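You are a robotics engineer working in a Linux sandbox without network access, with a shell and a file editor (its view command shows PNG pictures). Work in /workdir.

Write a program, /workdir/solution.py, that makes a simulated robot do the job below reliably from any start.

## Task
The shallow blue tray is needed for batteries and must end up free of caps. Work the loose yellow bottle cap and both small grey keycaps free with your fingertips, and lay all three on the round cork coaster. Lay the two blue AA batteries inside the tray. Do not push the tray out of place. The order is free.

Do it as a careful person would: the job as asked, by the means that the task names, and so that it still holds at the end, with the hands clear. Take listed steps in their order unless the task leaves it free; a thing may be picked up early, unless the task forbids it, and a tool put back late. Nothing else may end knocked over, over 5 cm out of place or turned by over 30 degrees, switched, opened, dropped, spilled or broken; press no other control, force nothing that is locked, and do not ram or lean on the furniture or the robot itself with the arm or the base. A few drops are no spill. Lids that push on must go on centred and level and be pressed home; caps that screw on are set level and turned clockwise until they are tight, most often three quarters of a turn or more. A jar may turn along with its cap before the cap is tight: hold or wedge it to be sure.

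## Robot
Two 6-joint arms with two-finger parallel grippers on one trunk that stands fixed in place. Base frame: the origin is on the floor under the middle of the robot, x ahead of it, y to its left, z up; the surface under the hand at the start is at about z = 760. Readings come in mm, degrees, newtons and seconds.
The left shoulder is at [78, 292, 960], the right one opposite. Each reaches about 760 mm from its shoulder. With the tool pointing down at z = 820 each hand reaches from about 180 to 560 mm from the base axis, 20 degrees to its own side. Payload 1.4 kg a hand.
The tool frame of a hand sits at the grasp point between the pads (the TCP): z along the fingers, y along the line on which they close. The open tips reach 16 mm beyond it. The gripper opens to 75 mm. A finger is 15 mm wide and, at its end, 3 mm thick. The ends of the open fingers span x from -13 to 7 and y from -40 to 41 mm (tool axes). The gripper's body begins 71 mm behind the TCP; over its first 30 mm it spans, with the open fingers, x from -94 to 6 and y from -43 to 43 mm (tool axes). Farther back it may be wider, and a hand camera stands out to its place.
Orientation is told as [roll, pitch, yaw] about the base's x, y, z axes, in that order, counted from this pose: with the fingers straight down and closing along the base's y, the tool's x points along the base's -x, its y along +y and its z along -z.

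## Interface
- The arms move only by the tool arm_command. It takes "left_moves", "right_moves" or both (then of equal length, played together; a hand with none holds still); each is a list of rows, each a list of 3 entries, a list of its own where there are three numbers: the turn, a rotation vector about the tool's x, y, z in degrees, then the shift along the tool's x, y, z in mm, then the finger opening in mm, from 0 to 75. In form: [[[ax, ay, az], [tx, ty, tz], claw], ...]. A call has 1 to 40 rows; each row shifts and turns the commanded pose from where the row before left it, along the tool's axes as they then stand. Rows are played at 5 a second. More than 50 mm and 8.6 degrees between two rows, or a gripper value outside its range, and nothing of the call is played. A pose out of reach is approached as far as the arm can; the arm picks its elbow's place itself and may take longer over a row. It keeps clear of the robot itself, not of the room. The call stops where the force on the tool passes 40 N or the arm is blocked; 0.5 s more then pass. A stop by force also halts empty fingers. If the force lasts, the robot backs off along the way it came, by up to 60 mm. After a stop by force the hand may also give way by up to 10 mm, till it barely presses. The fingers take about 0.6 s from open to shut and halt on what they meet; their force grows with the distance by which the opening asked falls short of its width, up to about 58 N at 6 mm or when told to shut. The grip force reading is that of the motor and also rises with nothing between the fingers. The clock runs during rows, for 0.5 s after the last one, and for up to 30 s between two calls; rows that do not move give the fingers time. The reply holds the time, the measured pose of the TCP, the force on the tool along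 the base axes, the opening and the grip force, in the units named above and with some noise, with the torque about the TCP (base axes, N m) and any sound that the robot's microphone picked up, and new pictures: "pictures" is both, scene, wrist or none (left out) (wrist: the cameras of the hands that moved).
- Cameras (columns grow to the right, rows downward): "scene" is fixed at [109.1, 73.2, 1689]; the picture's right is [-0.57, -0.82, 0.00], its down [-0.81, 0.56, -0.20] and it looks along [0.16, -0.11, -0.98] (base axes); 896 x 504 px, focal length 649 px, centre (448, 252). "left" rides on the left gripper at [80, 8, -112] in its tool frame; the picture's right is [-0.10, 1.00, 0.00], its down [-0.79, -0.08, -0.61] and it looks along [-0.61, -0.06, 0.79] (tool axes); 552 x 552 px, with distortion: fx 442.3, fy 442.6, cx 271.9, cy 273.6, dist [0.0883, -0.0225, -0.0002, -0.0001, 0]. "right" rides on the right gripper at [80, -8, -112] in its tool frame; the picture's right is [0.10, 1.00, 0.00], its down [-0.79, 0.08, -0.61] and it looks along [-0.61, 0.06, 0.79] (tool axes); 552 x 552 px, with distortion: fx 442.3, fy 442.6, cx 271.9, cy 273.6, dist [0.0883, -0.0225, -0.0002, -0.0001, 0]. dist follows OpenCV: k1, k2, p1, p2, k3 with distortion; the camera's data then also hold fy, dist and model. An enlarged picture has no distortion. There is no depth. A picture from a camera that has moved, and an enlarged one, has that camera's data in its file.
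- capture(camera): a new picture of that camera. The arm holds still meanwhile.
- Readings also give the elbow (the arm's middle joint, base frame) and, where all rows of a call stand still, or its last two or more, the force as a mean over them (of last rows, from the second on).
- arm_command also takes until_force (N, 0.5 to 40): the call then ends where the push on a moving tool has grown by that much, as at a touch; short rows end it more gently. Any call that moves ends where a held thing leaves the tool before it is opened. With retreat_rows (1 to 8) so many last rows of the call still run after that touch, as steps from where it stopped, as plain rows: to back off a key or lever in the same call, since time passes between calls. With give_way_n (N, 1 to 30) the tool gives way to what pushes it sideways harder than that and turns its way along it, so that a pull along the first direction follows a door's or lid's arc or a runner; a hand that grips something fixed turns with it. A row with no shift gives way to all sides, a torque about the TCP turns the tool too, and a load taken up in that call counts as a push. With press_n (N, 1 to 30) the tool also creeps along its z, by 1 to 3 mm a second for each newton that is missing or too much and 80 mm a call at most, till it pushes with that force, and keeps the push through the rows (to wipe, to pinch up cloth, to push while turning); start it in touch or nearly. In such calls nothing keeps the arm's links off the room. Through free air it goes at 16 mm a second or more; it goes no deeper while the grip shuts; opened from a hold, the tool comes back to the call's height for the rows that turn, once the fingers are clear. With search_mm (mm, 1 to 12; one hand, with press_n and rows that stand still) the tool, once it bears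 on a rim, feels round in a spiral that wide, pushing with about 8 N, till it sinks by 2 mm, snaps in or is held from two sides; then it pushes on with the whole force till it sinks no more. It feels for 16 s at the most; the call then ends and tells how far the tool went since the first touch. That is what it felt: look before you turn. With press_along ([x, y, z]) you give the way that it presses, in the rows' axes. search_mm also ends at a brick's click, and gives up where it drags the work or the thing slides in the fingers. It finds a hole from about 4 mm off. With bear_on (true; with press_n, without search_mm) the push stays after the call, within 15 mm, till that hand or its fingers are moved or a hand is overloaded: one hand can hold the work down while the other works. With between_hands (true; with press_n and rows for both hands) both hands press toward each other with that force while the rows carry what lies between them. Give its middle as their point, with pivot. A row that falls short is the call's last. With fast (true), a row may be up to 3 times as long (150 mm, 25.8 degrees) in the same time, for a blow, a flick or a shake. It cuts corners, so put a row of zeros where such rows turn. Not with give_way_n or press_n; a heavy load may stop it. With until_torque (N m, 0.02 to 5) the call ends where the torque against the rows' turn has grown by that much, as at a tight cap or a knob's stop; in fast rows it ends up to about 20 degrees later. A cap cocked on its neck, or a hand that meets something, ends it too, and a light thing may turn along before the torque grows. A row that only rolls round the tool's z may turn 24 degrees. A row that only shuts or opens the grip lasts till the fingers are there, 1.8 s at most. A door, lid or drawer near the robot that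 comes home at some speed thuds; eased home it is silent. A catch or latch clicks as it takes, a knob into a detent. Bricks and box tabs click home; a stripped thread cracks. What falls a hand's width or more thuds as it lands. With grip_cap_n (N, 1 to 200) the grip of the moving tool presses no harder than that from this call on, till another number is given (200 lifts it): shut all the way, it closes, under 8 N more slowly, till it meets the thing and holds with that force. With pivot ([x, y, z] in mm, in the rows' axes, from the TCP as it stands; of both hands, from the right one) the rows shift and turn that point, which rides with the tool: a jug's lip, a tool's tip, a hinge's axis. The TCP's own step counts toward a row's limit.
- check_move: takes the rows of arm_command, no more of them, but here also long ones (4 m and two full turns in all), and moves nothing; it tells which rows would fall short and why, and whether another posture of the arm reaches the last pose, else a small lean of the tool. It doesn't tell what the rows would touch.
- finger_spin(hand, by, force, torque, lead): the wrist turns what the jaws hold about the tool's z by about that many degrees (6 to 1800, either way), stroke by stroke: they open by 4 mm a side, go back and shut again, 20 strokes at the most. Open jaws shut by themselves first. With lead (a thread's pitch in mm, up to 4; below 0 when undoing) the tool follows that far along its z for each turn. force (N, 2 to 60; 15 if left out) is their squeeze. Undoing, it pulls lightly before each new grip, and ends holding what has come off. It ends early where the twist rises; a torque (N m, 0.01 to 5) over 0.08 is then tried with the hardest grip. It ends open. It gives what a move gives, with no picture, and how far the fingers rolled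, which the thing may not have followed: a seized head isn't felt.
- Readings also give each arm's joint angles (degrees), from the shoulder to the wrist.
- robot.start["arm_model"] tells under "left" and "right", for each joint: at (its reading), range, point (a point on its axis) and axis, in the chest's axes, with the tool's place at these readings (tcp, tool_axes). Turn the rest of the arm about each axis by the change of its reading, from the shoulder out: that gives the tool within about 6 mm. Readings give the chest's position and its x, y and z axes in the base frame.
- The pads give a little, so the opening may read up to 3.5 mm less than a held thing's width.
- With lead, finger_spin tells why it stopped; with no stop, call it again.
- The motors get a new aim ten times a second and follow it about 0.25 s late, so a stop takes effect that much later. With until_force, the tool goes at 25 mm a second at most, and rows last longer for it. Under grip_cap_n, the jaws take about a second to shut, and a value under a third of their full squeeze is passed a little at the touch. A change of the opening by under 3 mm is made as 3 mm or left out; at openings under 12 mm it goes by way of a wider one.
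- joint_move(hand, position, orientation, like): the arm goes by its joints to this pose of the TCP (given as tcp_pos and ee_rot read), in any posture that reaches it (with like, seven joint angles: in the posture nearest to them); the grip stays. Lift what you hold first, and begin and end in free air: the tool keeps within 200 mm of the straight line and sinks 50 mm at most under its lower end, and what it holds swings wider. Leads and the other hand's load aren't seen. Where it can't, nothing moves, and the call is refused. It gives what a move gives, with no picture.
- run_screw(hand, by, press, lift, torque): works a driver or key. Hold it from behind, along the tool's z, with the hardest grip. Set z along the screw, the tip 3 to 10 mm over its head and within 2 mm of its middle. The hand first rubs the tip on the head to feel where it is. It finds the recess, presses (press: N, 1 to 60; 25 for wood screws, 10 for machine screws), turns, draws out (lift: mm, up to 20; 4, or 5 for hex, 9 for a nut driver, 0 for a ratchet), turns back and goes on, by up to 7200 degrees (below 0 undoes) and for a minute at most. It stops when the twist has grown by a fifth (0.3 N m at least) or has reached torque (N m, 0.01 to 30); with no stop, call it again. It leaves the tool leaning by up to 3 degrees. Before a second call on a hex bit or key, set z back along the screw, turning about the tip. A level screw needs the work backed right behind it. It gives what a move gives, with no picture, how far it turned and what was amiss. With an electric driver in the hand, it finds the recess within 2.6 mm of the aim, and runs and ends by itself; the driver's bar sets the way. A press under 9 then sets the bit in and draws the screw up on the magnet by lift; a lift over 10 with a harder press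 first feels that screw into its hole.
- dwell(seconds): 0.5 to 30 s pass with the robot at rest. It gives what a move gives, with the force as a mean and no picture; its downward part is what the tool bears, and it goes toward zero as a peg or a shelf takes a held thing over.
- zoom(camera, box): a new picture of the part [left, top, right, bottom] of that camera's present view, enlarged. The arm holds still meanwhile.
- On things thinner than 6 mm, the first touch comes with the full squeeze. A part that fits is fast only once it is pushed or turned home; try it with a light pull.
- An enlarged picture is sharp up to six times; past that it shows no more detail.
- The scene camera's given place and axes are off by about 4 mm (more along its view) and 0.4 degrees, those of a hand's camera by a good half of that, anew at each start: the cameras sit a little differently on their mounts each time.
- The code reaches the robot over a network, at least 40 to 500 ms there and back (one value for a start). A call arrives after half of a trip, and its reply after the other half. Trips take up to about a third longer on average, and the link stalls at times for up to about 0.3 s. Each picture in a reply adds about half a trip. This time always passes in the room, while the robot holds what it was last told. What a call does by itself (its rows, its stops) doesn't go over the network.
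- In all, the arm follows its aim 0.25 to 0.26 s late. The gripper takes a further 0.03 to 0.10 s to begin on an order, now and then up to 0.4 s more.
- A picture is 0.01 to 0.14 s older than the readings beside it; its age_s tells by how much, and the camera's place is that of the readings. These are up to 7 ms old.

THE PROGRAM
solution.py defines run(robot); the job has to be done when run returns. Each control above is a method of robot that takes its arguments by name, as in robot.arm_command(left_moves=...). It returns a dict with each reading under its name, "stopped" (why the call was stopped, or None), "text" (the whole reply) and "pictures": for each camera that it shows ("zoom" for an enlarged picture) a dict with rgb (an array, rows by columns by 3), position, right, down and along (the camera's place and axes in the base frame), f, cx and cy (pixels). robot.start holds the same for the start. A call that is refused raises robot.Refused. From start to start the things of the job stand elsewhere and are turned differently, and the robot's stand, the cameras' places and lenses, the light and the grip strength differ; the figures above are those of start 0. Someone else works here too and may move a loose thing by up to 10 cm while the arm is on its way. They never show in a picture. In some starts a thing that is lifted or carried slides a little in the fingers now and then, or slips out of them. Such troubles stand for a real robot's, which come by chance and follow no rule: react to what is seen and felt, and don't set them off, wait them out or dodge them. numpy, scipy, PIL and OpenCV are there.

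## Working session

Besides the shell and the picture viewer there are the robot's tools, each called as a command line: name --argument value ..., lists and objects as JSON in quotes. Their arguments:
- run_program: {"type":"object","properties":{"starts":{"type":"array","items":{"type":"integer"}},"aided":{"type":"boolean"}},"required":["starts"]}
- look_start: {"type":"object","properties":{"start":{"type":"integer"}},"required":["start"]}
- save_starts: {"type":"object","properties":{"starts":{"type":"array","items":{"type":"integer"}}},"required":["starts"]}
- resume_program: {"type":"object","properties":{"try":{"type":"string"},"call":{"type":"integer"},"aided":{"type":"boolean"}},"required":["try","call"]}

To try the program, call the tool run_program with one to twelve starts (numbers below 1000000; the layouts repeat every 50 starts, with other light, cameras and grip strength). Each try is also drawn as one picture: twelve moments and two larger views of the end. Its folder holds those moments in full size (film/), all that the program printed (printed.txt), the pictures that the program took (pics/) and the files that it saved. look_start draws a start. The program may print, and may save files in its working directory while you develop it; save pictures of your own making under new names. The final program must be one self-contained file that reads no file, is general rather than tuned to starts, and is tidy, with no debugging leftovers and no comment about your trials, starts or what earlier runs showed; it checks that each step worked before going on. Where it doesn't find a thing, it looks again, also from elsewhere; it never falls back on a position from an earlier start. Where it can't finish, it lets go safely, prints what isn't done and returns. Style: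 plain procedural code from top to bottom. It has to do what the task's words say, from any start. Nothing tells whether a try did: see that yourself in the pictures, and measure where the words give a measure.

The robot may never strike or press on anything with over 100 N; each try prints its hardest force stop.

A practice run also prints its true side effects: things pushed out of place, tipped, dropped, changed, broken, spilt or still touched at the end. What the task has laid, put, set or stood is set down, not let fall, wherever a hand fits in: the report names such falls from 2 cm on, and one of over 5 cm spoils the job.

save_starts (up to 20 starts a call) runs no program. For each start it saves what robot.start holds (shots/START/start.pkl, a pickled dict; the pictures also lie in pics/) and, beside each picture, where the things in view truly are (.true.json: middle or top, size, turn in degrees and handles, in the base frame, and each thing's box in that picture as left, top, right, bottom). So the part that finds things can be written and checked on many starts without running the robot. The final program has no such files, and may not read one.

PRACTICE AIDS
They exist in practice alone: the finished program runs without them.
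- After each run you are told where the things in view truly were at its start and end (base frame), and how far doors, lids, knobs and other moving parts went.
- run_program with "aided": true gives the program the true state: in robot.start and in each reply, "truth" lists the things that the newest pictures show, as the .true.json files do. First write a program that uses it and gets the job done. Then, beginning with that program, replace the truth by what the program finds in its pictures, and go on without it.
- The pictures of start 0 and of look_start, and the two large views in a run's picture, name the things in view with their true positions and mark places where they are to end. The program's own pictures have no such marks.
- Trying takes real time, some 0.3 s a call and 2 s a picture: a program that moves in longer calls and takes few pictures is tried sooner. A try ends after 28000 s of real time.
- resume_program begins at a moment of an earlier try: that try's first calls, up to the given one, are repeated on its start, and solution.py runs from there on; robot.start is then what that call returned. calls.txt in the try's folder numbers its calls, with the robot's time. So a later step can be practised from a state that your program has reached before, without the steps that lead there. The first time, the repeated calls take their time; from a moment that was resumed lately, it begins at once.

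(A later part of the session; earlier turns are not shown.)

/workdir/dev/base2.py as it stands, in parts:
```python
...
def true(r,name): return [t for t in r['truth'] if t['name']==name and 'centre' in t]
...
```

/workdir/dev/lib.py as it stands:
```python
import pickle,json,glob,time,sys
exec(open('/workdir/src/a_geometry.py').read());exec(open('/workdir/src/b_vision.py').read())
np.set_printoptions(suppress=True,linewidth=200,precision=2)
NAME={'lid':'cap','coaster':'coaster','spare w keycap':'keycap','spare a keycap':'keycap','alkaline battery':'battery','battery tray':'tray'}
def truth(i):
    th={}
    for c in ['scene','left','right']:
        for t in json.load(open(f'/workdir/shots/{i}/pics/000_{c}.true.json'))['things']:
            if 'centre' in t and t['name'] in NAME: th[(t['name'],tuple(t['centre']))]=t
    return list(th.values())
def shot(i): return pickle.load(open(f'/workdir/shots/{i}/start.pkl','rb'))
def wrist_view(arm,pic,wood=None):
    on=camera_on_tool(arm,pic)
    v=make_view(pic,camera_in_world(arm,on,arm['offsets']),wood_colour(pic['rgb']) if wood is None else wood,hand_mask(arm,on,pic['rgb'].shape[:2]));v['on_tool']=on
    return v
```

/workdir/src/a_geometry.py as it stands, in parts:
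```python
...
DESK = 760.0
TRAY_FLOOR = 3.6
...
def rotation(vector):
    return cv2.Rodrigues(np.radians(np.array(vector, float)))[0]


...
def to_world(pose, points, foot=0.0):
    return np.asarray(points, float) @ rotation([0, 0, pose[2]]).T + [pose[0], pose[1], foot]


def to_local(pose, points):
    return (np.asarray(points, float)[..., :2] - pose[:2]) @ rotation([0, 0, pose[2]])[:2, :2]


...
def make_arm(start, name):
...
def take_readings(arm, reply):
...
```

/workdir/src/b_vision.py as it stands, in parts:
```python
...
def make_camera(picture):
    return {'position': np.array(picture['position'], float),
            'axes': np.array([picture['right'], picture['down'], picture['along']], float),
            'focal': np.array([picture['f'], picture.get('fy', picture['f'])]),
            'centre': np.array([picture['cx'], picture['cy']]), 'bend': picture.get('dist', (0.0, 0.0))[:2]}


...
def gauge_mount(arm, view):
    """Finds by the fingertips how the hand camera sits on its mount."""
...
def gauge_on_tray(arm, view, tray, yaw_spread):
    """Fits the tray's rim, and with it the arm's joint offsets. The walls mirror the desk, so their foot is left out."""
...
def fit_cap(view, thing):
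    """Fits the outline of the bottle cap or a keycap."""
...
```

```bash
cd /workdir; grep -l "D.pkl" dev/*.py; cat dev/a8.py | head -40; cat dev/vis1.py | head -60; python - <<'E'
import pickle,numpy as np
np.set_printoptions(suppress=True,linewidth=200,precision=2)
D=pickle.load(open('dev/D.pkl','rb'));print(len(D),{k:(v if k!='c' else list(v)) for k,v in D[0].items()})
L=pickle.load(open('runs/006_start8/log.pkl','rb'))
for l in L:
    if l[0]=='zs': print([k for k in l[4]]);break
m=L[0][4]['arm_model']['left'];print(m['range'],m['point'],m['axis'],m['at'])
E
```

```text
dev/a4.py
dev/a6.py
dev/a7.py
import sys,pickle,json; sys.path.insert(0,'dev')
from vis1 import *
np.set_printoptions(suppress=True,linewidth=200,precision=2)
def truth(i):
    th={}
    for c in ['scene','left','right']:
        for t in json.load(open(f'shots/{i}/pics/000_{c}.true.json'))['things']:
            if 'centre' in t: th[(t['name'],tuple(t['centre']))]=t
    return list(th.values())
o=[]
for i in [1,8,13,21,29,32,35,38,15,23,39,20]:
    c=pickle.load(open(f'shots/{i}/start.pkl','rb'))['pictures']['scene']
    X,Y=np.meshgrid(np.arange(760,140,-1.7),np.arange(480,-480,-1.7),indexing='ij')
    uv=project(c,np.c_[X.ravel(),Y.ravel(),np.full(X.size,765)]).reshape(*X.shape,2)
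    im=np.nan_to_num(samp(c['rgb'].astype(np.float32),uv)).astype(np.uint8)
    cv2.putText(im,str(i),(10,30),0,1,(255,0,0),2);o.append(im)
cv2.imwrite('dev/v.png',np.vstack([np.hstack(o[k:k+3]) for k in range(0,12,3)])[:,:,::-1])
from vis0 import *
def ring(r,z,n=28):
    t=np.arange(n)*2*np.pi/n; return np.c_[r*np.cos(t),r*np.sin(t),np.full(n,z)]
def rmat(v): return cv2.Rodrigues(np.radians(np.array(v,float)))[0]
def moved(c,e,piv):
    R=rmat(e[3:])
    return dict(c,position=piv+e[:3]+R@(c['position']-piv),right=R@c['right'],down=R@c['down'],along=R@c['along'])
def prep(c):
    im=cv2.GaussianBlur(c['rgb'].astype(np.float32),(0,0),.8)
    s=cv2.GaussianBlur(im,(0,0),.8)
    return im,(s[...,2]-s[...,0])/(s[...,2]+s[...,0]+10)
def samp(im,p): return cv2.remap(im,p[...,0].astype(np.float32),p[...,1].astype(np.float32),cv2.INTER_LINEAR,borderMode=cv2.BORDER_CONSTANT,borderValue=(np.nan,)*3)
def edges2(pr,x,n,reach,rule):
    im,blue=pr
    s=np.arange(-reach-3,reach+3.1,.5)
    b=samp(blue,x[:,None]+n[:,None]*s[None,:,None])
    sc=np.nan_to_num(rule(b[:,:-12],b[:,12:]),nan=0)*(1-.3*(s[6:-6]/reach)**2)
    k=sc.argmax(1);ok=sc.max(1)>0;d=s[6:-6][k]
    t=np.arange(-3,3.1,.25)
    col=samp(im,x[:,None]+n[:,None]*(d[:,None]+t)[...,None])
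    dv=col[:,-1]-col[:,0];dv=dv-.75*dv.mean(1,keepdims=True)
    g=np.diff((col*dv[:,None]).sum(2),axis=1);g=np.maximum(g-.5*g.max(1,keepdims=True),0)
    d=d+(g*(t[1:]-.125)).sum(1)/(g.sum(1)+1e-9)
    return np.where(ok,d,np.nan)
RULE={'tray':lambda i,o:np.where((i>.05)&(o<-.18),i-o,0),'cap':lambda i,o:np.where((i<-.15)&(o>.1),o-i,0),'key':lambda i,o:np.where((abs(i)<.2)&(o>i+.15),o-i,0)}
def shapes(p):
    a,b,r,cr,ce,kb,kt,ko=p
    return {'tray':np.vstack([rrect(a-1,b-1,r-1,774),rrect(a-.3,b-.3,r-.3,773.7),rrect(a,b,r,773),rrect(a,b,r,760)]),
     'cap':np.vstack([ring(cr-ce,777),ring(cr-.3*ce,777-.3*ce),ring(cr,777-ce),ring(cr,764)]),
     'key':np.vstack([rrect(kt,kt,1,773,3)+[0,ko,0],rrect(kb,kb,1,764,3)])}
SH0=[37.5,55,6,15.8,2,9,6.7,0]
def fitall(c,ctr,piv,e,sh=SH0):
    pr=prep(c);M=shapes(sh)
    items=[('tray',(0,0)),('cap',(0,-25)),('key',(15,28)),('key',(-15,28))]
    for reach in (40,20,8,4,3):
        cm=moved(c,e,piv);D=[]
        for k,o in items[:2] if reach>10 else items:
            off=np.array([ctr[0]+o[0],ctr[1]+o[1],0]);P=M[k]+off
            A,B,T,x,n=outline(cm,P);d=edges2(pr,x,n,reach,RULE[k]);X=P[A]*(1-T)+P[B]*T
            ok=np.isfinite(d)&((X[:,2]>768)|(k!='tray'))
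            D.append((k,off,A[ok],B[ok],T[ok],X[ok],(x+n*d[:,None])[ok],n[ok]))
        X,y,nn=[np.vstack([d[i] for d in D]) for i in (5,6,7)]
        wt=np.concatenate([np.full(len(d[2]),.5 if d[0]=='key' else 1) for d in D])
        f=lambda e:np.r_[wt*((project(moved(c,e,piv),X)-y)*nn).sum(1),e/[20,20,20,5,5,5]*reach/5]
        s=least_squares(f,e,loss='cauchy',f_scale=reach/6);e=s.x
    return e,s.fun[:-6],D
112 {'run': 'runs/006_start8', 'h': 'left', 'tag': 'r2', 'c': ['position', 'right', 'down', 'along', 'f', 'cx', 'cy', 'fy', 'dist', 'model', 'age_s'], 'piv': array([388.2,  -1.4, 853. ]), 'e': array([-0.72,  2.29, -1.82, -0.09, -0.46,  0.2 ]), 'M': [('tray', array([400.,   0.,   0.]), array([53, 28, 27, 26, 25, 24, 24, 24, 24, 24, 24, 24, 24, 24, 24, 24, 24, 24, 24, 24, 24, 24, 24, 24, 24, 24, 24, 24, 24, 24, 24, 24, 24, 24, 24, 24, 24, 24, 24, 24, 24, 24, 24, 24, 24, 24, 24, 24,
       24, 24, 24, 24, 24, 24, 47, 46, 45, 44, 43, 42, 42, 42, 42, 42, 42, 42, 42, 42, 42, 42, 42, 42, 42, 42, 42, 42, 42, 42, 42, 42, 42, 42, 42, 42, 42, 42, 42, 42, 42, 42, 42, 65, 64, 63, 63, 79,
       79, 55, 54, 54, 54, 54, 54, 54, 54, 54, 54, 54, 54, 54, 54, 54, 54, 54, 54, 54, 54, 54, 54, 54, 54, 54, 54, 54, 54, 54, 54, 54, 54, 54, 54, 54, 54], dtype=int32), array([52, 27, 26, 25, 24, 47, 47, 47, 47, 47, 47, 47, 47, 47, 47, 47, 47, 47, 47, 47, 47, 47, 47, 47, 47, 47, 47, 47, 47, 47, 47, 47, 47, 47, 47, 47, 47, 47, 47, 47, 47, 47, 47, 47, 47, 47, 47, 47,
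       47, 47, 47, 47, 47, 47, 46, 45, 44, 43, 42, 41, 41, 41, 41, 41, 41, 41, 41, 41, 41, 41, 41, 41, 41, 41, 41, 41, 41, 41, 41, 41, 41, 41, 41, 41, 41, 41, 41, 41, 41, 41, 41, 64, 63, 87, 87, 55,
       55, 54, 53, 53, 53, 53, 53, 53, 53, 53, 53, 53, 53, 53, 53, 53, 53, 53, 53, 53, 53, 53, 53, 53, 53, 53, 53, 53, 53, 53, 53, 53, 53, 53, 53, 53, 53], dtype=int32), array([[0.5 ],
       [0.5 ],
       [0.5 ],
       [0.5 ],
       [0.5 ],
       [0.01],
       [0.03],
       [0.05],
       [0.07],
       [0.09],
       [0.11],
       [0.13],
       [0.15],
       [0.17],
       [0.19],
       [0.21],
       [0.23],
       [0.26],
       [0.28],
       [0.3 ],
       [0.32],
       [0.34],
       [0.36],
       [0.38],
       [0.4 ],
       [0.42],
       [0.44],
       [0.46],
       [0.48],
       [0.5 ],
       [0.52],
       [0.54],
       [0.56],
       [0.58],
       [0.6 ],
       [0.62],
       [0.64],
       [0.66],
       [0.68],
       [0.7 ],
       [0.72],
       [0.74],
       [0.77],
       [0.79],
       [0.81],
       [0.83],
       [0.85],
       [0.87],
       [0.89],
       [0.91],
       [0.93],
       [0.95],
       [0.97],
       [0.99],
       [0.5 ],
       [0.5 ],
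       [0.5 ],
       [0.5 ],
       [0.5 ],
       [0.02],
       [0.05],
       [0.08],
       [0.11],
       [0.14],
       [0.17],
       [0.2 ],
       [0.23],
       [0.27],
       [0.3 ],
       [0.33],
       [0.36],
       [0.39],
       [0.42],
       [0.45],
       [0.48],
       [0.52],
       [0.55],
       [0.58],
       [0.61],
       [0.64],
       [0.67],
       [0.7 ],
       [0.73],
       [0.77],
       [0.8 ],
       [0.83],
       [0.86],
       [0.89],
       [0.92],
       [0.95],
       [0.98],
       [0.5 ],
       [0.5 ],
       [0.1 ],
       [0.3 ],
       [0.7 ],
       [0.9 ],
       [0.5 ],
       [0.01],
       [0.04],
       [0.07],
       [0.1 ],
       [0.13],
       [0.16],
       [0.19],
       [0.21],
       [0.24],
       [0.27],
       [0.3 ],
       [0.33],
       [0.36],
       [0.39],
       [0.41],
       [0.44],
       [0.47],
       [0.5 ],
       [0.53],
       [0.56],
       [0.59],
       [0.61],
       [0.64],
       [0.67],
       [0.7 ],
       [0.73],
       [0.76],
       [0.79],
       [0.81],
       [0.84],
       [0.87],
       [0.9 ],
       [0.93],
       [0.96],
       [0.99]]), array([[432.41,  54.8 , 773.  ],
       [434.04,  53.96, 773.7 ],
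       [435.47,  52.92, 773.7 ],
       [436.51,  51.49, 773.7 ],
       [437.05,  49.81, 773.7 ],
       [437.19,  47.93, 773.7 ],
       [437.19,  45.94, 773.7 ],
       [437.19,  43.94, 773.7 ],
       [437.19,  41.94, 773.7 ],
       [437.19,  39.94, 773.7 ],
       [437.19,  37.95, 773.7 ],
       [437.19,  35.95, 773.7 ],
       [437.19,  33.95, 773.7 ],
       [437.19,  31.96, 773.7 ],
       [437.19,  29.96, 773.7 ],
       [437.19,  27.96, 773.7 ],
       [437.19,  25.96, 773.7 ],
       [437.19,  23.97, 773.7 ],
       [437.19,  21.97, 773.7 ],
       [437.19,  19.97, 773.7 ],
       [437.19,  17.98, 773.7 ],
       [437.19,  15.98, 773.7 ],
       [437.19,  13.98, 773.7 ],
       [437.19,  11.98, 773.7 ],
       [437.19,   9.99, 773.7 ],
       [437.19,   7.99, 773.7 ],
       [437.19,   5.99, 773.7 ],
       [437.19,   3.99, 773.7 ],
       [437.19,   2.  , 773.7 ],
       [437.19,   0.  , 773.7 ],
       [437.19,  -2.  , 773.7 ],
       [437.19,  -3.99, 773.7 ],
       [437.19,  -5.99, 773.7 ],
       [437.19,  -7.99, 773.7 ],
       [437.19,  -9.99, 773.7 ],
       [437.19, -11.98, 773.7 ],
       [437.19, -13.98, 773.7 ],
       [437.19, -15.98, 773.7 ],
       [437.19, -17.98, 773.7 ],
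       [437.19, -19.97, 773.7 ],
       [437.19, -21.97, 773.7 ],
       [437.19, -23.97, 773.7 ],
       [437.19, -25.96, 773.7 ],
       [437.19, -27.96, 773.7 ],
       [437.19, -29.96, 773.7 ],
       [437.19, -31.96, 773.7 ],
       [437.19, -33.95, 773.7 ],
       [437.19, -35.95, 773.7 ],
       [437.19, -37.95, 773.7 ],
       [437.19, -39.94, 773.7 ],
       [437.19, -41.94, 773.7 ],
       [437.19, -43.94, 773.7 ],
       [437.19, -45.94, 773.7 ],
       [437.19, -47.93, 773.7 ],
       [437.05, -49.81, 773.7 ],
       [436.51, -51.49, 773.7 ],
       [435.47, -52.92, 773.7 ],
       [434.04, -53.96, 773.7 ],
       [432.36, -54.51, 773.7 ],
       [430.49, -54.65, 773.7 ],
       [428.53, -54.65, 773.7 ],
       [426.56, -54.65, 773.7 ],
       [424.59, -54.65, 773.7 ],
       [422.63, -54.65, 773.7 ],
       [420.66, -54.65, 773.7 ],
       [418.69, -54.65, 773.7 ],
       [416.72, -54.65, 773.7 ],
       [414.76, -54.65, 773.7 ],
       [412.79, -54.65, 773.7 ],
       [410.82, -54.65, 773.7 ],
       [408.85, -54.65, 773.7 ],
       [406.89, -54.65, 773.7 ],
       [404.92, -54.65, 773.7 ],
       [402.95, -54.65, 773.7 ],
       [400.98, -54.65, 773.7 ],
       [399.02, -54.65, 773.7 ],
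       [397.05, -54.65, 773.7 ],
       [395.08, -54.65, 773.7 ],
       [393.11, -54.65, 773.7 ],
       [391.15, -54.65, 773.7 ],
       [389.18, -54.65, 773.7 ],
       [387.21, -54.65, 773.7 ],
       [385.24, -54.65, 773.7 ],
       [383.28, -54.65, 773.7 ],
       [381.31, -54.65, 773.7 ],
       [379.34, -54.65, 773.7 ],
       [377.37, -54.65, 773.7 ],
       [375.41, -54.65, 773.7 ],
       [373.44, -54.65, 773.7 ],
       [371.47, -54.65, 773.7 ],
       [369.51, -54.65, 773.7 ],
       [367.59, -54.8 , 773.  ],
       [365.83, -54.22, 773.  ],
       [364.99, -53.8 , 771.7 ],
       [364.99, -53.8 , 769.1 ],
       [366.66,  54.65, 769.1 ],
       [366.66,  54.65, 771.7 ],
       [367.59,  54.8 , 773.  ],
       [369.42,  54.95, 773.  ],
       [371.22,  54.95, 773.  ],
       [373.02,  54.95, 773.  ],
       [374.82,  54.95, 773.  ],
       [376.62,  54.95, 773.  ],
       [378.41,  54.95, 773.  ],
       [380.21,  54.95, 773.  ],
       [382.01,  54.95, 773.  ],
       [383.81,  54.95, 773.  ],
       [385.61,  54.95, 773.  ],
       [387.41,  54.95, 773.  ],
       [389.21,  54.95, 773.  ],
       [391.01,  54.95, 773.  ],
       [392.8 ,  54.95, 773.  ],
       [394.6 ,  54.95, 773.  ],
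       [396.4 ,  54.95, 773.  ],
       [398.2 ,  54.95, 773.  ],
       [400.  ,  54.95, 773.  ],
       [401.8 ,  54.95, 773.  ],
       [403.6 ,  54.95, 773.  ],
       [405.4 ,  54.95, 773.  ],
       [407.2 ,  54.95, 773.  ],
       [408.99,  54.95, 773.  ],
       [410.79,  54.95, 773.  ],
       [412.59,  54.95, 773.  ],
       [414.39,  54.95, 773.  ],
       [416.19,  54.95, 773.  ],
       [417.99,  54.95, 773.  ],
       [419.79,  54.95, 773.  ],
       [421.59,  54.95, 773.  ],
       [423.38,  54.95, 773.  ],
       [425.18,  54.95, 773.  ],
       [426.98,  54.95, 773.  ],
       [428.78,  54.95, 773.  ],
       [430.58,  54.95, 773.  ]]), array([[405.28, 163.98],
       [403.72, 168.08],
       [401.25, 170.67],
       [398.2 , 172.89],
       [394.67, 174.52],
       [390.74, 175.96],
       [386.47, 177.06],
       [382.22, 178.11],
       [377.97, 179.1 ],
       [373.67, 179.73],
       [369.47, 180.77],
       [365.29, 181.78],
       [361.14, 182.81],
       [357.01, 183.85],
       [352.85, 184.68],
       [348.74, 185.6 ],
       [344.65, 186.57],
       [340.58, 187.54],
       [336.56, 188.63],
       [332.5 , 189.46],
       [328.45, 190.26],
       [324.44, 191.13],
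       [320.51, 192.33],
       [316.53, 193.17],
       [312.54, 193.94],
       [308.56, 194.63],
       [304.59, 195.31],
       [300.68, 196.18],
       [296.81, 197.15],
       [292.94, 198.06],
       [289.09, 199.01],
       [285.21, 199.75],
       [281.39, 200.65],
       [277.59, 201.62],
       [273.76, 202.37],
       [269.94, 203.06],
       [266.15, 203.89],
       [262.43, 204.93],
       [258.7 , 205.86],
       [254.88, 206.33],
       [251.1 , 206.94],
       [247.43, 207.98],
       [243.72, 208.79],
       [240.04, 209.64],
       [236.3 , 210.19],
       [232.69, 211.26],
       [229.03, 212.08],
       [225.42, 213.03],
       [221.76, 213.73],
       [218.09, 214.33],
       [214.46, 215.06],
       [210.83, 215.74],
       [207.32, 216.89],
       [203.71, 217.55],
       [200.21, 217.93],
       [196.86, 217.59],
       [193.55, 216.91],
       [190.53, 215.63],
       [188.08, 213.78],
       [186.29, 211.35],
       [184.78, 208.62],
       [183.05, 205.98],
       [181.33, 203.28],
       [179.67, 200.48],
       [178.01, 197.64],
       [176.25, 194.79],
       [174.5 , 191.88],
       [172.71, 188.93],
       [170.94, 185.92],
       [169.  , 182.94],
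       [167.13, 179.85],
       [165.21, 176.73],
       [163.32, 173.52],
       [161.35, 170.29],
       [159.39, 166.99],
       [157.42, 163.61],
       [155.24, 160.3 ],
       [153.17, 156.83],
       [151.01, 153.34],
       [148.86, 149.77],
       [146.66, 146.14],
       [144.41, 142.45],
       [142.24, 138.63],
       [139.81, 134.88],
       [137.51, 130.95],
       [135.1 , 126.99],
       [132.69, 122.94],
       [130.15, 118.87],
       [127.59, 114.7 ],
       [124.96, 110.47],
       [122.33, 106.13],
       [119.52, 100.96],
       [118.44,  96.5 ],
       [118.77,  92.36],
       [120.3 ,  88.79],
       [398.69,  11.31],
       [400.27,  14.72],
       [401.49,  19.19],
       [401.79,  24.54],
       [401.78,  29.82],
       [402.01,  34.99],
       [402.24,  40.06],
       [402.37,  45.04],
       [402.4 ,  49.93],
       [402.48,  54.73],
       [402.54,  59.44],
       [402.63,  64.07],
       [402.73,  68.61],
       [402.89,  73.08],
       [403.04,  77.46],
       [403.04,  81.77],
       [403.15,  86.01],
       [403.33,  90.17],
       [403.48,  94.26],
       [403.58,  98.29],
       [403.7 , 102.25],
       [404.02, 106.13],
       [404.2 , 109.96],
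       [404.28, 113.73],
       [404.39, 117.44],
       [404.43, 121.09],
       [404.45, 124.69],
       [404.52, 128.23],
       [404.57, 131.71],
       [404.7 , 135.14],
       [404.74, 138.52],
       [404.73, 141.86],
       [404.9 , 145.13],
       [405.11, 148.36],
       [405.27, 151.54],
       [405.3 , 154.68],
       [405.39, 157.78],
       [405.42, 160.83]]), array([[ 0.99,  0.17],
       [ 0.87,  0.49],
       [ 0.7 ,  0.71],
       [ 0.52,  0.85],
       [ 0.33,  0.95],
       [ 0.22,  0.98],
       [ 0.22,  0.98],
       [ 0.22,  0.98],
       [ 0.22,  0.98],
       [ 0.22,  0.98],
       [ 0.22,  0.98],
       [ 0.22,  0.98],
       [ 0.22,  0.98],
< truncated lines 480-716 >
....43, 764.  ],
       [387.24, -15.94, 764.  ],
       [388.33, -14.57, 764.  ],
       [389.57, -13.33, 764.  ],
       [390.94, -12.24, 764.  ],
       [392.43, -11.3 , 764.  ],
       [394.01, -10.54, 764.  ],
       [395.67,  -9.96, 764.  ],
       [397.38,  -9.57, 764.  ],
       [399.13,  -9.38, 764.  ],
       [400.87,  -9.38, 764.  ],
       [402.62,  -9.57, 764.  ],
       [403.5 ,  -9.67, 765.28],
       [403.5 ,  -9.67, 767.85],
       [403.5 ,  -9.67, 770.41],
       [403.5 ,  -9.67, 772.98]]), array([[254.4 , 151.22],
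       [253.81, 154.45],
       [253.3 , 157.42],
       [252.59, 160.56],
       [251.26, 163.34],
       [249.63, 166.14],
       [247.93, 168.35],
       [246.17, 170.49],
       [243.92, 172.7 ],
       [241.32, 174.5 ],
       [238.51, 176.19],
       [235.52, 177.56],
       [232.29, 178.61],
       [228.99, 179.45],
       [225.52, 179.96],
       [222.  , 180.27],
       [218.43, 179.97],
       [214.88, 179.55],
       [211.37, 178.69],
       [207.95, 177.64],
       [204.63, 176.24],
       [201.48, 174.64],
       [198.47, 172.76],
       [195.77, 170.6 ],
       [193.23, 168.24],
       [191.06, 165.69],
       [189.04, 163.01],
       [187.49, 160.39],
       [186.49, 157.55],
       [185.07, 154.43],
       [184.61, 151.19],
       [184.08, 147.88],
       [184.27, 144.47],
       [184.68, 140.81],
       [185.06, 137.2 ],
       [185.35, 133.62],
       [185.28, 130.14],
       [185.78, 126.83],
       [186.82, 123.52],
       [188.43, 120.51],
       [190.3 , 117.53],
       [192.76, 114.98],
       [195.5 , 112.64],
       [198.53, 110.5 ],
       [201.88, 108.77],
       [205.54, 107.46],
       [209.34, 106.57],
       [213.33, 105.87],
       [217.37, 105.64],
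       [221.51, 105.78],
       [225.54, 106.6 ],
       [229.59, 107.53],
       [233.44, 108.93],
       [237.14, 110.67],
       [240.69, 112.6 ],
       [244.44, 114.23],
       [247.81, 116.75],
       [249.98, 119.86],
       [251.28, 123.64],
       [252.46, 127.05],
       [253.76, 130.29],
       [254.59, 133.59],
       [254.96, 137.03],
       [254.98, 140.56],
       [255.27, 144.13],
       [254.93, 147.75]]), array([[ 1.  ,  0.05],
       [ 1.  ,  0.05],
       [ 0.95,  0.31],
       [ 0.95,  0.31],
       [ 0.84,  0.55],
       [ 0.84,  0.55],
       [ 0.79,  0.61],
       [ 0.68,  0.73],
       [ 0.68,  0.73],
       [ 0.5 ,  0.87],
       [ 0.5 ,  0.87],
       [ 0.32,  0.95],
       [ 0.32,  0.95],
       [ 0.14,  0.99],
       [ 0.14,  0.99],
       [-0.04,  1.  ],
       [-0.04,  1.  ],
       [-0.21,  0.98],
       [-0.21,  0.98],
       [-0.37,  0.93],
       [-0.37,  0.93],
       [-0.53,  0.85],
       [-0.53,  0.85],
       [-0.69,  0.73],
       [-0.69,  0.73],
       [-0.82,  0.57],
       [-0.82,  0.57],
       [-0.87,  0.5 ],
       [-0.93,  0.36],
       [-0.93,  0.36],
       [-0.99,  0.11],
       [-0.99,  0.11],
       [-0.99, -0.14],
       [-0.99, -0.14],
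       [-0.99, -0.14],
       [-0.99, -0.14],
       [-0.99, -0.16],
       [-0.99, -0.16],
       [-0.91, -0.42],
       [-0.91, -0.42],
       [-0.76, -0.65],
       [-0.76, -0.65],
       [-0.57, -0.82],
       [-0.57, -0.82],
       [-0.36, -0.93],
       [-0.36, -0.93],
       [-0.15, -0.99],
       [-0.15, -0.99],
       [ 0.06, -1.  ],
       [ 0.06, -1.  ],
       [ 0.25, -0.97],
       [ 0.25, -0.97],
       [ 0.44, -0.9 ],
       [ 0.44, -0.9 ],
       [ 0.61, -0.79],
       [ 0.61, -0.79],
       [ 0.77, -0.64],
       [ 0.77, -0.64],
       [ 0.9 , -0.45],
       [ 0.9 , -0.45],
       [ 0.98, -0.21],
       [ 0.98, -0.21],
       [ 1.  , -0.01],
       [ 1.  , -0.01],
       [ 1.  , -0.01],
       [ 1.  , -0.01]])), ('key', array([415.,  28.,   0.]), array([14, 14, 14,  1,  0,  0,  0,  0,  0,  0, 11,  9,  9, 21, 21, 21, 21, 21, 21, 21, 20, 19, 18, 18, 18, 18, 18, 18, 18, 18, 18, 17, 15, 15, 15, 15, 15, 15, 15], dtype=int32), array([ 2,  2,  2,  0, 11, 11, 11, 11, 11, 11, 10, 21, 21, 20, 20, 20, 20, 20, 20, 20, 19, 18, 17, 17, 17, 17, 17, 17, 17, 17, 17, 16, 14, 14, 14, 14, 14, 14, 14], dtype=int32), array([[0.17],
       [0.5 ],
       [0.83],
       [0.5 ],
       [0.08],
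       [0.25],
       [0.42],
       [0.58],
       [0.75],
       [0.92],
       [0.5 ],
       [0.25],
       [0.75],
       [0.07],
       [0.21],
       [0.36],
       [0.5 ],
       [0.64],
       [0.79],
       [0.93],
       [0.5 ],
       [0.5 ],
       [0.06],
       [0.17],
       [0.28],
       [0.39],
       [0.5 ],
       [0.61],
       [0.72],
       [0.83],
       [0.94],
       [0.5 ],
       [0.07],
       [0.21],
       [0.36],
       [0.5 ],
       [0.64],
       [0.79],
       [0.93]]), array([[422.36,  36.35, 765.5 ],
       [421.57,  35.54, 768.5 ],
       [420.78,  34.73, 771.5 ],
       [421.23,  33.68, 773.  ],
       [421.38,  32.43, 773.  ],
       [421.38,  30.63, 773.  ],
       [421.38,  28.84, 773.  ],
       [421.38,  27.05, 773.  ],
       [421.38,  25.26, 773.  ],
       [421.38,  23.46, 773.  ],
       [421.23,  22.21, 773.  ],
       [420.97,  20.98, 770.75],
       [422.16,  19.82, 766.25],
       [421.65,  19.24, 764.  ],
       [419.43,  19.24, 764.  ],
       [417.22,  19.24, 764.  ],
       [415.  ,  19.24, 764.  ],
       [412.78,  19.24, 764.  ],
       [410.57,  19.24, 764.  ],
       [408.35,  19.24, 764.  ],
       [406.89,  19.39, 764.  ],
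       [406.39,  19.89, 764.  ],
       [406.24,  21.1 , 764.  ],
       [406.24,  22.83, 764.  ],
       [406.24,  24.55, 764.  ],
       [406.24,  26.28, 764.  ],
       [406.24,  28.  , 764.  ],
       [406.24,  29.72, 764.  ],
       [406.24,  31.45, 764.  ],
       [406.24,  33.17, 764.  ],
       [406.24,  34.9 , 764.  ],
       [406.39,  36.11, 764.  ],
       [408.35,  36.76, 764.  ],
       [410.57,  36.76, 764.  ],
       [412.78,  36.76, 764.  ],
       [415.  ,  36.76, 764.  ],
       [417.22,  36.76, 764.  ],
       [419.43,  36.76, 764.  ],
       [421.65,  36.76, 764.  ]]), array([[360.5 , 146.29],
       [359.13, 149.33],
       [358.5 , 152.69],
       [356.47, 155.72],
       [353.88, 156.57],
       [349.92, 157.38],
       [346.03, 158.4 ],
       [342.14, 159.37],
       [338.25, 160.27],
       [334.42, 161.34],
       [331.82, 161.49],
       [328.3 , 159.35],
       [325.31, 155.75],
       [323.62, 151.95],
       [322.89, 148.2 ],
       [322.32, 144.36],
       [321.35, 140.52],
       [320.38, 136.62],
       [319.77, 132.57],
       [318.92, 128.48],
       [319.15, 125.85],
       [319.81, 125.05],
       [322.22, 124.14],
       [326.01, 123.05],
       [329.81, 121.96],
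       [333.66, 121.02],
       [337.52, 120.02],
       [341.41, 119.06],
       [345.31, 118.07],
       [349.19, 116.94],
       [353.13, 115.96],
       [355.75, 115.74],
       [357.94, 118.44],
       [359.31, 122.59],
       [361.13, 126.6 ],
       [361.21, 130.75],
       [361.04, 134.86],
       [361.24, 138.84],
       [360.92, 142.83]]), array([[ 0.95,  0.31],
       [ 0.95,  0.31],
       [ 0.95,  0.31],
       [ 0.51,  0.86],
       [ 0.23,  0.97],
       [ 0.23,  0.97],
       [ 0.23,  0.97],
       [ 0.23,  0.97],
       [ 0.23,  0.97],
       [ 0.23,  0.97],
       [-0.08,  1.  ],
       [-0.77,  0.64],
       [-0.77,  0.64],
       [-0.98,  0.21],
       [-0.98,  0.21],
       [-0.98,  0.21],
       [-0.98,  0.21],
       [-0.98,  0.21],
       [-0.98,  0.21],
       [-0.98,  0.21],
       [-0.97, -0.24],
       [-0.55, -0.83],
       [-0.25, -0.97],
       [-0.25, -0.97],
       [-0.25, -0.97],
       [-0.25, -0.97],
       [-0.25, -0.97],
       [-0.25, -0.97],
       [-0.25, -0.97],
       [-0.25, -0.97],
       [-0.25, -0.97],
       [ 0.09, -1.  ],
       [ 0.99, -0.12],
       [ 0.99, -0.12],
       [ 0.99, -0.12],
       [ 0.99, -0.12],
       [ 0.99, -0.12],
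       [ 0.99, -0.12],
       [ 0.99, -0.12]])), ('key', array([385.,  28.,   0.]), array([14, 13, 13,  1,  0,  0,  0,  0,  0,  0,  0, 11, 10, 10, 22, 21, 21, 21, 21, 21, 21, 21, 21, 21, 20, 19, 18, 18, 18, 18, 18, 18, 18, 18, 18, 18, 17, 16, 15, 15, 15, 15, 15, 15, 15, 15, 15],
      dtype=int32), array([13,  1,  1,  0, 11, 11, 11, 11, 11, 11, 11, 10, 22, 22, 21, 20, 20, 20, 20, 20, 20, 20, 20, 20, 19, 18, 17, 17, 17, 17, 17, 17, 17, 17, 17, 17, 16, 15, 14, 14, 14, 14, 14, 14, 14, 14, 14],
      dtype=int32), array([[0.5 ],
       [0.25],
       [0.75],
       [0.5 ],
       [0.07],
       [0.21],
       [0.36],
       [0.5 ],
       [0.64],
       [0.79],
       [0.93],
       [0.5 ],
       [0.25],
       [0.75],
       [0.5 ],
       [0.06],
       [0.17],
       [0.28],
       [0.39],
       [0.5 ],
       [0.61],
       [0.72],
       [0.83],
       [0.94],
       [0.5 ],
       [0.5 ],
       [0.05],
       [0.15],
       [0.25],
       [0.35],
       [0.45],
       [0.55],
       [0.65],
       [0.75],
       [0.85],
       [0.95],
       [0.5 ],
       [0.5 ],
       [0.06],
       [0.17],
       [0.28],
       [0.39],
       [0.5 ],
       [0.61],
       [0.72],
       [0.83],
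       [0.94]]), array([[393.11,  36.61, 764.  ],
       [392.87,  35.86, 766.25],
       [391.68,  34.64, 770.75],
       [391.23,  33.68, 773.  ],
       [391.38,  32.56, 773.  ],
       [391.38,  31.02, 773.  ],
       [391.38,  29.48, 773.  ],
       [391.38,  27.95, 773.  ],
       [391.38,  26.41, 773.  ],
       [391.38,  24.87, 773.  ],
       [391.38,  23.33, 773.  ],
       [391.23,  22.21, 773.  ],
       [391.68,  21.28, 770.75],
       [392.87,  20.11, 766.25],
       [393.11,  19.39, 764.  ],
       [391.9 ,  19.24, 764.  ],
       [390.17,  19.24, 764.  ],
       [388.45,  19.24, 764.  ],
       [386.72,  19.24, 764.  ],
       [385.  ,  19.24, 764.  ],
       [383.28,  19.24, 764.  ],
       [381.55,  19.24, 764.  ],
       [379.83,  19.24, 764.  ],
       [378.1 ,  19.24, 764.  ],
       [376.89,  19.39, 764.  ],
       [376.39,  19.89, 764.  ],
       [376.24,  21.02, 764.  ],
       [376.24,  22.57, 764.  ],
       [376.24,  24.12, 764.  ],
       [376.24,  25.67, 764.  ],
       [376.24,  27.22, 764.  ],
       [376.24,  28.78, 764.  ],
       [376.24,  30.33, 764.  ],
       [376.24,  31.88, 764.  ],
       [376.24,  33.43, 764.  ],
       [376.24,  34.98, 764.  ],
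       [376.39,  36.11, 764.  ],
       [376.89,  36.61, 764.  ],
       [378.1 ,  36.76, 764.  ],
       [379.83,  36.76, 764.  ],
       [381.55,  36.76, 764.  ],
       [383.28,  36.76, 764.  ],
       [385.  ,  36.76, 764.  ],
       [386.72,  36.76, 764.  ],
       [388.45,  36.76, 764.  ],
       [390.17,  36.76, 764.  ],
       [391.9 ,  36.76, 764.  ]]), array([[354.38,  87.31],
       [352.85,  90.3 ],
       [350.69,  94.61],
       [348.31,  96.91],
       [345.68,  97.8 ],
       [341.86,  98.81],
       [338.11,  99.97],
       [334.32, 100.97],
       [330.54, 101.91],
       [326.77, 102.84],
       [323.05, 103.89],
       [320.5 , 104.31],
       [317.86, 103.35],
       [314.51, 100.62],
       [312.57,  98.39],
       [311.67,  95.79],
       [310.98,  92.06],
       [310.32,  88.26],
       [309.42,  84.45],
       [308.51,  80.58],
       [307.86,  76.58],
       [307.14,  72.54],
       [306.62,  68.38],
       [305.41,  64.3 ],
       [305.47,  61.31],
       [306.36,  60.03],
       [308.92,  58.86],
       [312.83,  57.81],
       [316.75,  56.7 ],
       [320.64,  55.45],
       [324.57,  54.29],
       [328.51,  53.08],
       [332.49,  51.96],
       [336.51,  50.87],
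       [340.57,  49.89],
       [344.55,  48.55],
       [347.29,  48.03],
       [348.49,  48.55],
       [349.74,  51.33],
       [351.26,  55.57],
       [352.62,  59.75],
       [353.57,  63.9 ],
       [353.28,  68.14],
       [351.12,  72.54],
       [352.83,  76.4 ],
       [354.35,  80.22],
       [351.93,  84.46]]), array([[ 0.96,  0.28],
       [ 0.92,  0.4 ],
       [ 0.92,  0.4 ],
       [ 0.56,  0.83],
       [ 0.26,  0.97],
       [ 0.26,  0.97],
       [ 0.26,  0.97],
       [ 0.26,  0.97],
       [ 0.26,  0.97],
       [ 0.26,  0.97],
       [ 0.26,  0.97],
       [-0.1 ,  1.  ],
       [-0.69,  0.73],
       [-0.69,  0.73],
       [-0.8 ,  0.6 ],
       [-0.98,  0.2 ],
       [-0.98,  0.2 ],
       [-0.98,  0.2 ],
       [-0.98,  0.2 ],
       [-0.98,  0.2 ],
       [-0.98,  0.2 ],
       [-0.98,  0.2 ],
       [-0.98,  0.2 ],
       [-0.98,  0.2 ],
       [-0.98, -0.18],
       [-0.61, -0.79],
       [-0.28, -0.96],
       [-0.28, -0.96],
       [-0.28, -0.96],
       [-0.28, -0.96],
       [-0.28, -0.96],
       [-0.28, -0.96],
       [-0.28, -0.96],
       [-0.28, -0.96],
       [-0.28, -0.96],
       [-0.28, -0.96],
       [ 0.11, -0.99],
       [ 0.85, -0.52],
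       [ 0.99, -0.12],
       [ 0.99, -0.12],
       [ 0.99, -0.12],
       [ 0.99, -0.12],
       [ 0.99, -0.12],
       [ 0.99, -0.12],
       [ 0.99, -0.12],
       [ 0.99, -0.12],
       [ 0.99, -0.12]]))], 'ctr': [400.0, 0.0, 767.0], 'res': np.float64(0.1573702918947668), 'q': array([42.6, 39.2, 80.1, 48.3, 97.9, 31.6]), 'R': array([[-0.95,  0.17,  0.25],
       [ 0.17,  0.98, -0.04],
       [-0.25,  0.  , -0.97]]), 'model': {'left': {'at': [24.22, 25.45, 0.0, 83.44, 70.82, 90.31, 24.04], 'range': [[-148.0, 173.0], [-88.0, 118.0], [0.0, 0.0], [2.0, 175.0], [-88.0, 88.0], [2.0, 178.0], [-118.0, 118.0]], 'point': [[60.0, 300.0, -40.9], [78.2, 291.8, 0.0], [78.2, 291.8, 0.0], [181.7, 245.2, 238.4], [410.8, 142.2, 215.8], [447.2, 125.8, 142.0], [411.4, 142.1, 106.5]], 'axis': [[0.0, 0.0, -1.0], [0.4103, 0.912, 0.0], [0.0, 0.0, 0.0], [0.4103, 0.912, 0.0], [0.4103, 0.912, 0.0], [0.912, -0.4103, 0.0051], [-0.0069, -0.0029, 1.0]], 'slides': [False, False, False, False, False, False, False], 'tcp': [368.3, 142.7, -24.8], 'tool_axes': [[-1.0, 0.0032, -0.0069], [0.0032, 1.0, 0.0029], [0.0069, 0.0029, -1.0]]}, 'right': {'at': [18.18, 16.81, 0.0, 95.56, 67.29, 89.65, 18.2], 'range': [[-148.0, 173.0], [-88.0, 118.0], [0.0, 0.0], [2.0, 175.0], [-88.0, 88.0], [2.0, 178.0], [-118.0, 118.0]], 'point': [[60.0, -300.0, -40.9], [79.0, -293.7, 0.0], [79.0, -293.7, 0.0], [151.5, -269.9, 252.7], [388.5, -192.1, 214.9], [426.4, -179.7, 141.2], [389.0, -191.7, 105.6]], 'axis': [[0.0, 0.0, 1.0], [-0.3119, 0.9501, 0.0], [0.0, 0.0, 0.0], [-0.3119, 0.9501, 0.0], [-0.3119, 0.9501, 0.0], [-0.9501, -0.3119, -0.0058], [0.0036, 0.0077, -1.0]], 'slides': [False, False, False, False, False, False, False], 'tcp': [345.5, -190.7, -25.5], 'tool_axes': [[-1.0, 0.0005, -0.0036], [0.0005, 1.0, 0.0077], [0.0036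, 0.0077, -1.0]]}}}
['stopped', 'text', '5.60 times; it has an f, cx and cy of its own', 'truth', 'pictures']
[[-148.0, 173.0], [-88.0, 118.0], [0.0, 0.0], [2.0, 175.0], [-88.0, 88.0], [2.0, 178.0], [-118.0, 118.0]] [[60.0, 300.0, -40.9], [78.2, 291.8, 0.0], [78.2, 291.8, 0.0], [181.7, 245.2, 238.4], [410.8, 142.2, 215.8], [447.2, 125.8, 142.0], [411.4, 142.1, 106.5]] [[0.0, 0.0, -1.0], [0.4103, 0.912, 0.0], [0.0, 0.0, 0.0], [0.4103, 0.912, 0.0], [0.4103, 0.912, 0.0], [0.912, -0.4103, 0.0051], [-0.0069, -0.0029, 1.0]] [24.22, 25.45, 0.0, 83.44, 70.82, 90.31, 24.04]
```

```bash
cd /workdir; cat > dev/t5.py <<'E'
exec(open('dev/lib.py').read())
import collections
R=collections.defaultdict(list);H={}
def segd(p,a,b):
    t=np.clip((p-a)@(b-a)/((b-a)@(b-a)),0,1);return np.linalg.norm(p-a-t*(b-a))
for i in range(40):
    th={}
    for c in ['scene','left','right']:
        for t in json.load(open(f'shots/{i}/pics/000_{c}.true.json'))['things']:
            if 'centre' in t: th[(t['name'],tuple(t['centre']))]=t
    th=list(th.values());tr=[t for t in th if t['name']=='battery tray'][0]
    T=np.array(tr['centre'][:2])
    for t in th:
        if t['name'] in NAME: continue
        c=np.array(t['centre'][:2]);H[t['name']]=t.get('size')
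        db=min([segd(c,T,np.array(b['centre'][:2])) for b in th if b['name']=='alkaline battery']+[999])
        dc=min([segd(c,T,np.array(b['centre'][:2])) for b in th if b['name']=='coaster']+[999])
        R[t['name']].append((db,dc,c[0],c[1],c[0]-T[0]))
for k,v in R.items():
    v=np.array(v);print(k,H[k],len(v),'min d bat path',v[:,0].min().round(),'coaster path',v[:,1].min().round(),'x',v[:,2].min(),v[:,2].max(),'y',v[:,3].min(),v[:,3].max(),'dx',v[:,4].min())
E
python dev/t5.py
```

```text
mobile phone [73.0, 152.0, 9.0] 40 min d bat path 100.0 coaster path 162.0 x 565.0 665.0 y -13.0 87.0 dx 165.0
orange memory stick [18.0, 8.0, 54.0] 40 min d bat path 91.0 coaster path 142.0 x 522.0 622.0 y -123.0 -22.0 dx 122.0
teal memory stick [18.0, 8.0, 54.0] 40 min d bat path 71.0 coaster path 158.0 x 514.0 614.0 y -160.0 -60.0 dx 114.0
remote dim key None 33 min d bat path 64.0 coaster path 271.0 x 532.0 632.0 y -288.0 -187.0 dx 132.0
light strip remote [79.0, 114.0, 11.0] 39 min d bat path 72.0 coaster path 248.0 x 540.0 640.0 y -255.0 -155.0 dx 140.0
remote colour key None 38 min d bat path 76.0 coaster path 253.0 x 545.0 645.0 y -257.0 -157.0 dx 145.0
remote power key None 39 min d bat path 91.0 coaster path 236.0 x 557.0 657.0 y -227.0 -126.0 dx 157.0
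microfibre cloth None 5 min d bat path 422.0 coaster path 304.0 x 643.0 693.0 y 295.0 395.0 dx 243.0
sponge None 6 min d bat path 293.0 coaster path 300.0 x 700.0 750.0 y -45.0 55.0 dx 300.0
wireless charging pad [155.0, 100.0, 9.0] 17 min d bat path 212.0 coaster path 311.0 x 672.0 772.0 y -200.0 -100.0 dx 272.0
spare drive [7.0, 70.0, 100.0] 3 min d bat path 273.0 coaster path 518.0 x 559.0 609.0 y -543.0 -493.0 dx 159.0
```

```bash
cd /workdir; cat > dev/t6.py <<'E'
exec(open('dev/lib.py').read())
D=pickle.load(open('dev/D.pkl','rb'))
ref={tuple(np.round(d['c']['position'],3)):d for d in D}
for run in sorted(glob.glob('runs/00[456]*')):
    L=pickle.load(open(run+'/log.pkl','rb'));s=L[0][4]
    if 'arm_model' not in s: print(run,'no model');continue
    for h in('left','right'):
        arm=make_arm(s,h);v=wrist_view(arm,s['pictures'][h]);gauge_mount(arm,v)
        T=np.array([t for t in s['truth'] if t['name']=='battery tray'][0]['centre'])
        tray={'kind':'tray','pose':np.r_[T[:2]+[6,-5],3.]};n=0;out=[]
        for l in L[1:]:
            r=l[4]
            if l[1]!=h or h not in r.get('pictures',{}) or h+'_tcp_pos' not in r: continue
            d=ref.get(tuple(np.round(r['pictures'][h]['position'],3)))
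            if d is None: continue
            take_readings(arm,r);v=wrist_view(arm,r['pictures'][h])
            if not arm['mount_gauged']: gauge_mount(arm,v);v=wrist_view(arm,r['pictures'][h])
            Rr=rotation(d['e'][3:]);c=make_camera(d['c']);cp=d['piv']+d['e'][:3]+Rr@(c['position']-d['piv']);ca=c['axes']@Rr.T
            def err(cam):
                rv=Rotation.from_matrix(cam['axes'].T@ca).as_rotvec(degrees=True);return np.r_[cam['position'][2]-cp[2],rv]
            e0=err(v['camera']);t0=time.time();ok=gauge_on_tray(arm,v,tray,8. if n==0 else 1.);t1=time.time()-t0;n+=1
            e1=err(v['camera']);rel=[]
            for k,o in(('cap',(0,-25)),('keycap',(15,28)),('keycap',(-15,28))):
                th={'kind':k,'pose':np.r_[to_world(tray['pose'],[o[0]+1.5,o[1]-1,0])[:2],0],'foot':DESK+TRAY_FLOOR,'rests_on':'tray'};fit_cap(v,th)
                rel.append(np.r_[to_local(tray['pose'],th['pose'][:2])-o,(th['pose'][2]-tray['pose'][2]+45)%90-45,th['fit'][1]])
            out.append(np.r_[e0,e1,np.ravel(rel)])
            if n<=4: print(run[5:],h,n,ok,np.round(tray['fit'],2),'pre',e0,'post',e1,f'{t1:.2f}s')
        if out:
            out=np.array(out);print(len(out),'  rest pre mean',out[3:,:4].mean(0),'sd',out[3:,:4].std(0),'post',out[3:,4:8].mean(0),out[3:,4:8].std(0),'\n   rel',np.median(out[:,8:],0),'\n   sd ',out[:,8:].std(0),'\n   mount',arm['mount'],'off',arm['offsets'])
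E
python dev/t6.py 2>&1 | cut -c1-200 | tail -60
```

```text
Traceback (most recent call last):
  File "/workdir/dev/t6.py", line 9, in <module>
    T=np.array([t for t in s['truth'] if t['name']=='battery tray'][0]['centre'])
               ~~~~~~~~~~~~~~~~~~~~~~~~~~~~~~~~~~~~~~~~~~~~~~~~~~~~~~~^^^^^^^^^^
KeyError: 'centre'
```

```bash
cd /workdir; sed -i "s/if t\['name'\]=='battery tray'\]/if t['name']=='battery tray' and 'centre' in t]/" dev/t6.py; python dev/t6.py 2>&1 | cut -c1-200 | tail -60
```

```text
005_start0 left 1 True [131.   1.] pre [ 2.21 -2.67  0.13  3.71] post [ 0.46 -0.15  0.28  1.51] 0.08s
005_start0 left 2 True [139.   1.] pre [ 0.12 -0.16  0.21  1.59] post [ 0.24 -0.13  0.18  1.53] 0.06s
005_start0 left 3 True [132.   1.] pre [ 1.38 -0.16  0.12  1.54] post [ 0.58 -0.07  0.23  1.55] 0.06s
005_start0 left 4 True [129.   1.] pre [ 0.16 -0.03  0.34  1.8 ] post [ 0.46 -0.08  0.24  1.72] 0.08s
22   rest pre mean [ 0.18 -0.15  0.24  1.44] sd [0.44 0.11 0.11 0.16] post [ 0.29 -0.16  0.23  1.43] [0.18 0.09 0.09 0.13] 
   rel [ 0.46 -0.35 -1.65  0.96  0.57 -0.13  0.2   0.96  0.39 -0.14 -0.42  0.89] 
   sd  [0.08 0.12 0.15 0.02 0.07 0.13 0.72 0.08 0.29 0.22 0.89 0.2 ] 
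   mount [ 1.84 -0.36  0.79] off [-0.22 -0.42  1.08  0.56  0.73 -3.31]
005_start0 right 1 True [133.   1.] pre [-1.11 -0.26  0.39  3.01] post [ 0.39 -0.13  0.01  2.93] 0.06s
005_start0 right 2 True [127.   1.] pre [ 2.15 -0.75  0.59  2.65] post [ 0.99 -0.2   0.26  1.46] 0.06s
005_start0 right 3 True [173.   1.] pre [ 1.44 -0.31  0.49  1.43] post [ 0.81 -0.11  0.3   1.07] 0.06s
005_start0 right 4 True [142.   1.] pre [-0.01  0.42  0.02  1.17] post [-0.29  0.22  0.13  0.97] 0.06s
14   rest pre mean [0.17 0.06 0.1  0.76] sd [0.51 0.17 0.15 0.2 ] post [0.16 0.05 0.1  0.71] [0.46 0.1  0.11 0.15] 
   rel [ 0.41  0.09 -0.72  1.    0.65  0.54 -0.11  1.    0.43  0.46  0.13  1.  ] 
   sd  [0.11 0.11 0.65 0.02 0.14 0.11 1.21 0.03 0.31 0.39 0.4  0.26] 
   mount [-1.68  1.59  1.85] off [ 0.91  0.08 -0.27 -0.74  1.29  2.75]
005_start3 left 1 True [137.   1.] pre [-0.5   0.96  0.55 -2.31] post [ 0.17 -0.12  0.07 -1.25] 0.11s
005_start3 left 2 True [165.   1.] pre [ 0.83 -0.11  0.33 -1.3 ] post [ 0.52 -0.1   0.26 -1.28] 0.08s
005_start3 left 3 True [155.   1.] pre [ 0.93 -0.22  0.3  -1.32] post [ 0.54 -0.15  0.28 -1.29] 0.08s
005_start3 left 4 True [153.   1.] pre [ 0.4  -0.13  0.18 -0.99] post [ 0.36 -0.11  0.18 -1.08] 0.09s
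22   rest pre mean [ 0.31 -0.11  0.19 -1.03] sd [0.38 0.12 0.12 0.21] post [ 0.33 -0.1   0.18 -1.02] [0.3  0.08 0.07 0.2 ] 
   rel [ 0.39 -0.22  0.98  0.97  0.52 -0.1  -0.08  0.85  1.06 -0.66  0.7   0.75] 
   sd  [0.08 0.1  0.2  0.02 0.08 0.13 0.61 0.06 0.55 0.44 0.8  0.4 ] 
   mount [ 0.54  1.12 -3.45] off [ 0.46 -0.48  0.43 -0.85  0.59  1.79]
005_start3 right 1 True [128.   1.] pre [ 0.29  1.02  1.49 -1.72] post [ 0.03 -0.04 -0.08  0.18] 0.08s
005_start3 right 2 True [123.   1.] pre [ 0.78 -0.23 -0.21 -0.11] post [ 0.03 -0.07 -0.03  0.07] 0.06s
005_start3 right 3 True [171.   1.] pre [-0.34 -0.05  0.2   0.14] post [0.03 0.09 0.03 0.  ] 0.06s
005_start3 right 4 True [138.   1.] pre [-0.07  0.21 -0.06 -0.09] post [-0.25  0.08 -0.02 -0.2 ] 0.06s
14   rest pre mean [-0.1   0.1  -0.01 -0.12] sd [0.38 0.07 0.12 0.11] post [-0.13  0.08 -0.01 -0.13] [0.24 0.06 0.11 0.09] 
   rel [0.26 0.09 0.14 1.   0.55 0.49 0.13 1.   0.33 0.42 0.17 1.  ] 
   sd  [0.1  0.1  0.16 0.01 0.08 0.09 0.64 0.01 0.12 0.09 0.61 0.01] 
   mount [ 0.85 -1.9  -0.41] off [ 0.08 -0.21  0.61 -0.71  0.62 -2.43]
006_start8 left 1 True [176.   1.] pre [ 1.82  0.09  0.46 -0.2 ] post [0.4  0.02 0.12 0.18] 0.07s
006_start8 left 2 True [109.   1.] pre [-0.37 -0.21  0.11  0.21] post [-0.06 -0.22  0.11  0.15] 0.05s
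006_start8 left 3 True [135.   1.] pre [ 0.63 -0.03  0.21  0.36] post [ 0.56 -0.02  0.21  0.32] 0.05s
006_start8 left 4 True [102.   1.] pre [-0.53 -0.09  0.14  0.17] post [-0.42 -0.15  0.07  0.09] 0.05s
20   rest pre mean [-0.12 -0.17  0.16  0.03] sd [0.52 0.09 0.09 0.12] post [-0.1  -0.18  0.17  0.02] [0.44 0.07 0.08 0.09] 
   rel [ 0.42 -0.38 -0.23  0.98  0.53 -0.23  0.5   0.98  0.46 -0.23 -0.29  0.77] 
   sd  [0.12 0.19 0.11 0.04 0.11 0.14 0.6  0.06 0.09 0.12 0.56 0.09] 
   mount [-0.12  0.36  0.94] off [-0.14  0.42 -0.56 -0.01 -0.11 -0.01]
006_start8 right 1 True [103.   1.] pre [-0.47  1.77 -0.24 -2.5 ] post [-0.49  0.13 -0.06 -1.61] 0.07s
006_start8 right 2 True [119.   1.] pre [-0.74  0.04 -0.35 -1.53] post [-0.18 -0.03 -0.3  -1.74] 0.06s
006_start8 right 3 True [111.   1.] pre [-0.55  0.28  0.14 -2.05] post [-0.31  0.09 -0.03 -1.76] 0.06s
006_start8 right 4 True [111.   1.] pre [-0.39  0.19 -0.21 -1.82] post [-0.41  0.07 -0.08 -1.6 ] 0.05s
20   rest pre mean [-0.17  0.1  -0.04 -1.13] sd [0.63 0.13 0.13 0.24] post [-0.2   0.11 -0.02 -1.08] [0.26 0.07 0.11 0.2 ] 
   rel [ 0.27  0.15  1.11  1.    0.57  0.55 -0.18  0.95  0.4   0.47 -0.    0.98] 
   sd  [0.15 0.09 0.26 0.   0.11 0.07 0.76 0.03 0.12 0.15 0.7  0.03] 
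   mount [1.13 1.12 0.13] off [-0.85 -0.18  0.69  1.08  0.06 -2.85]
```

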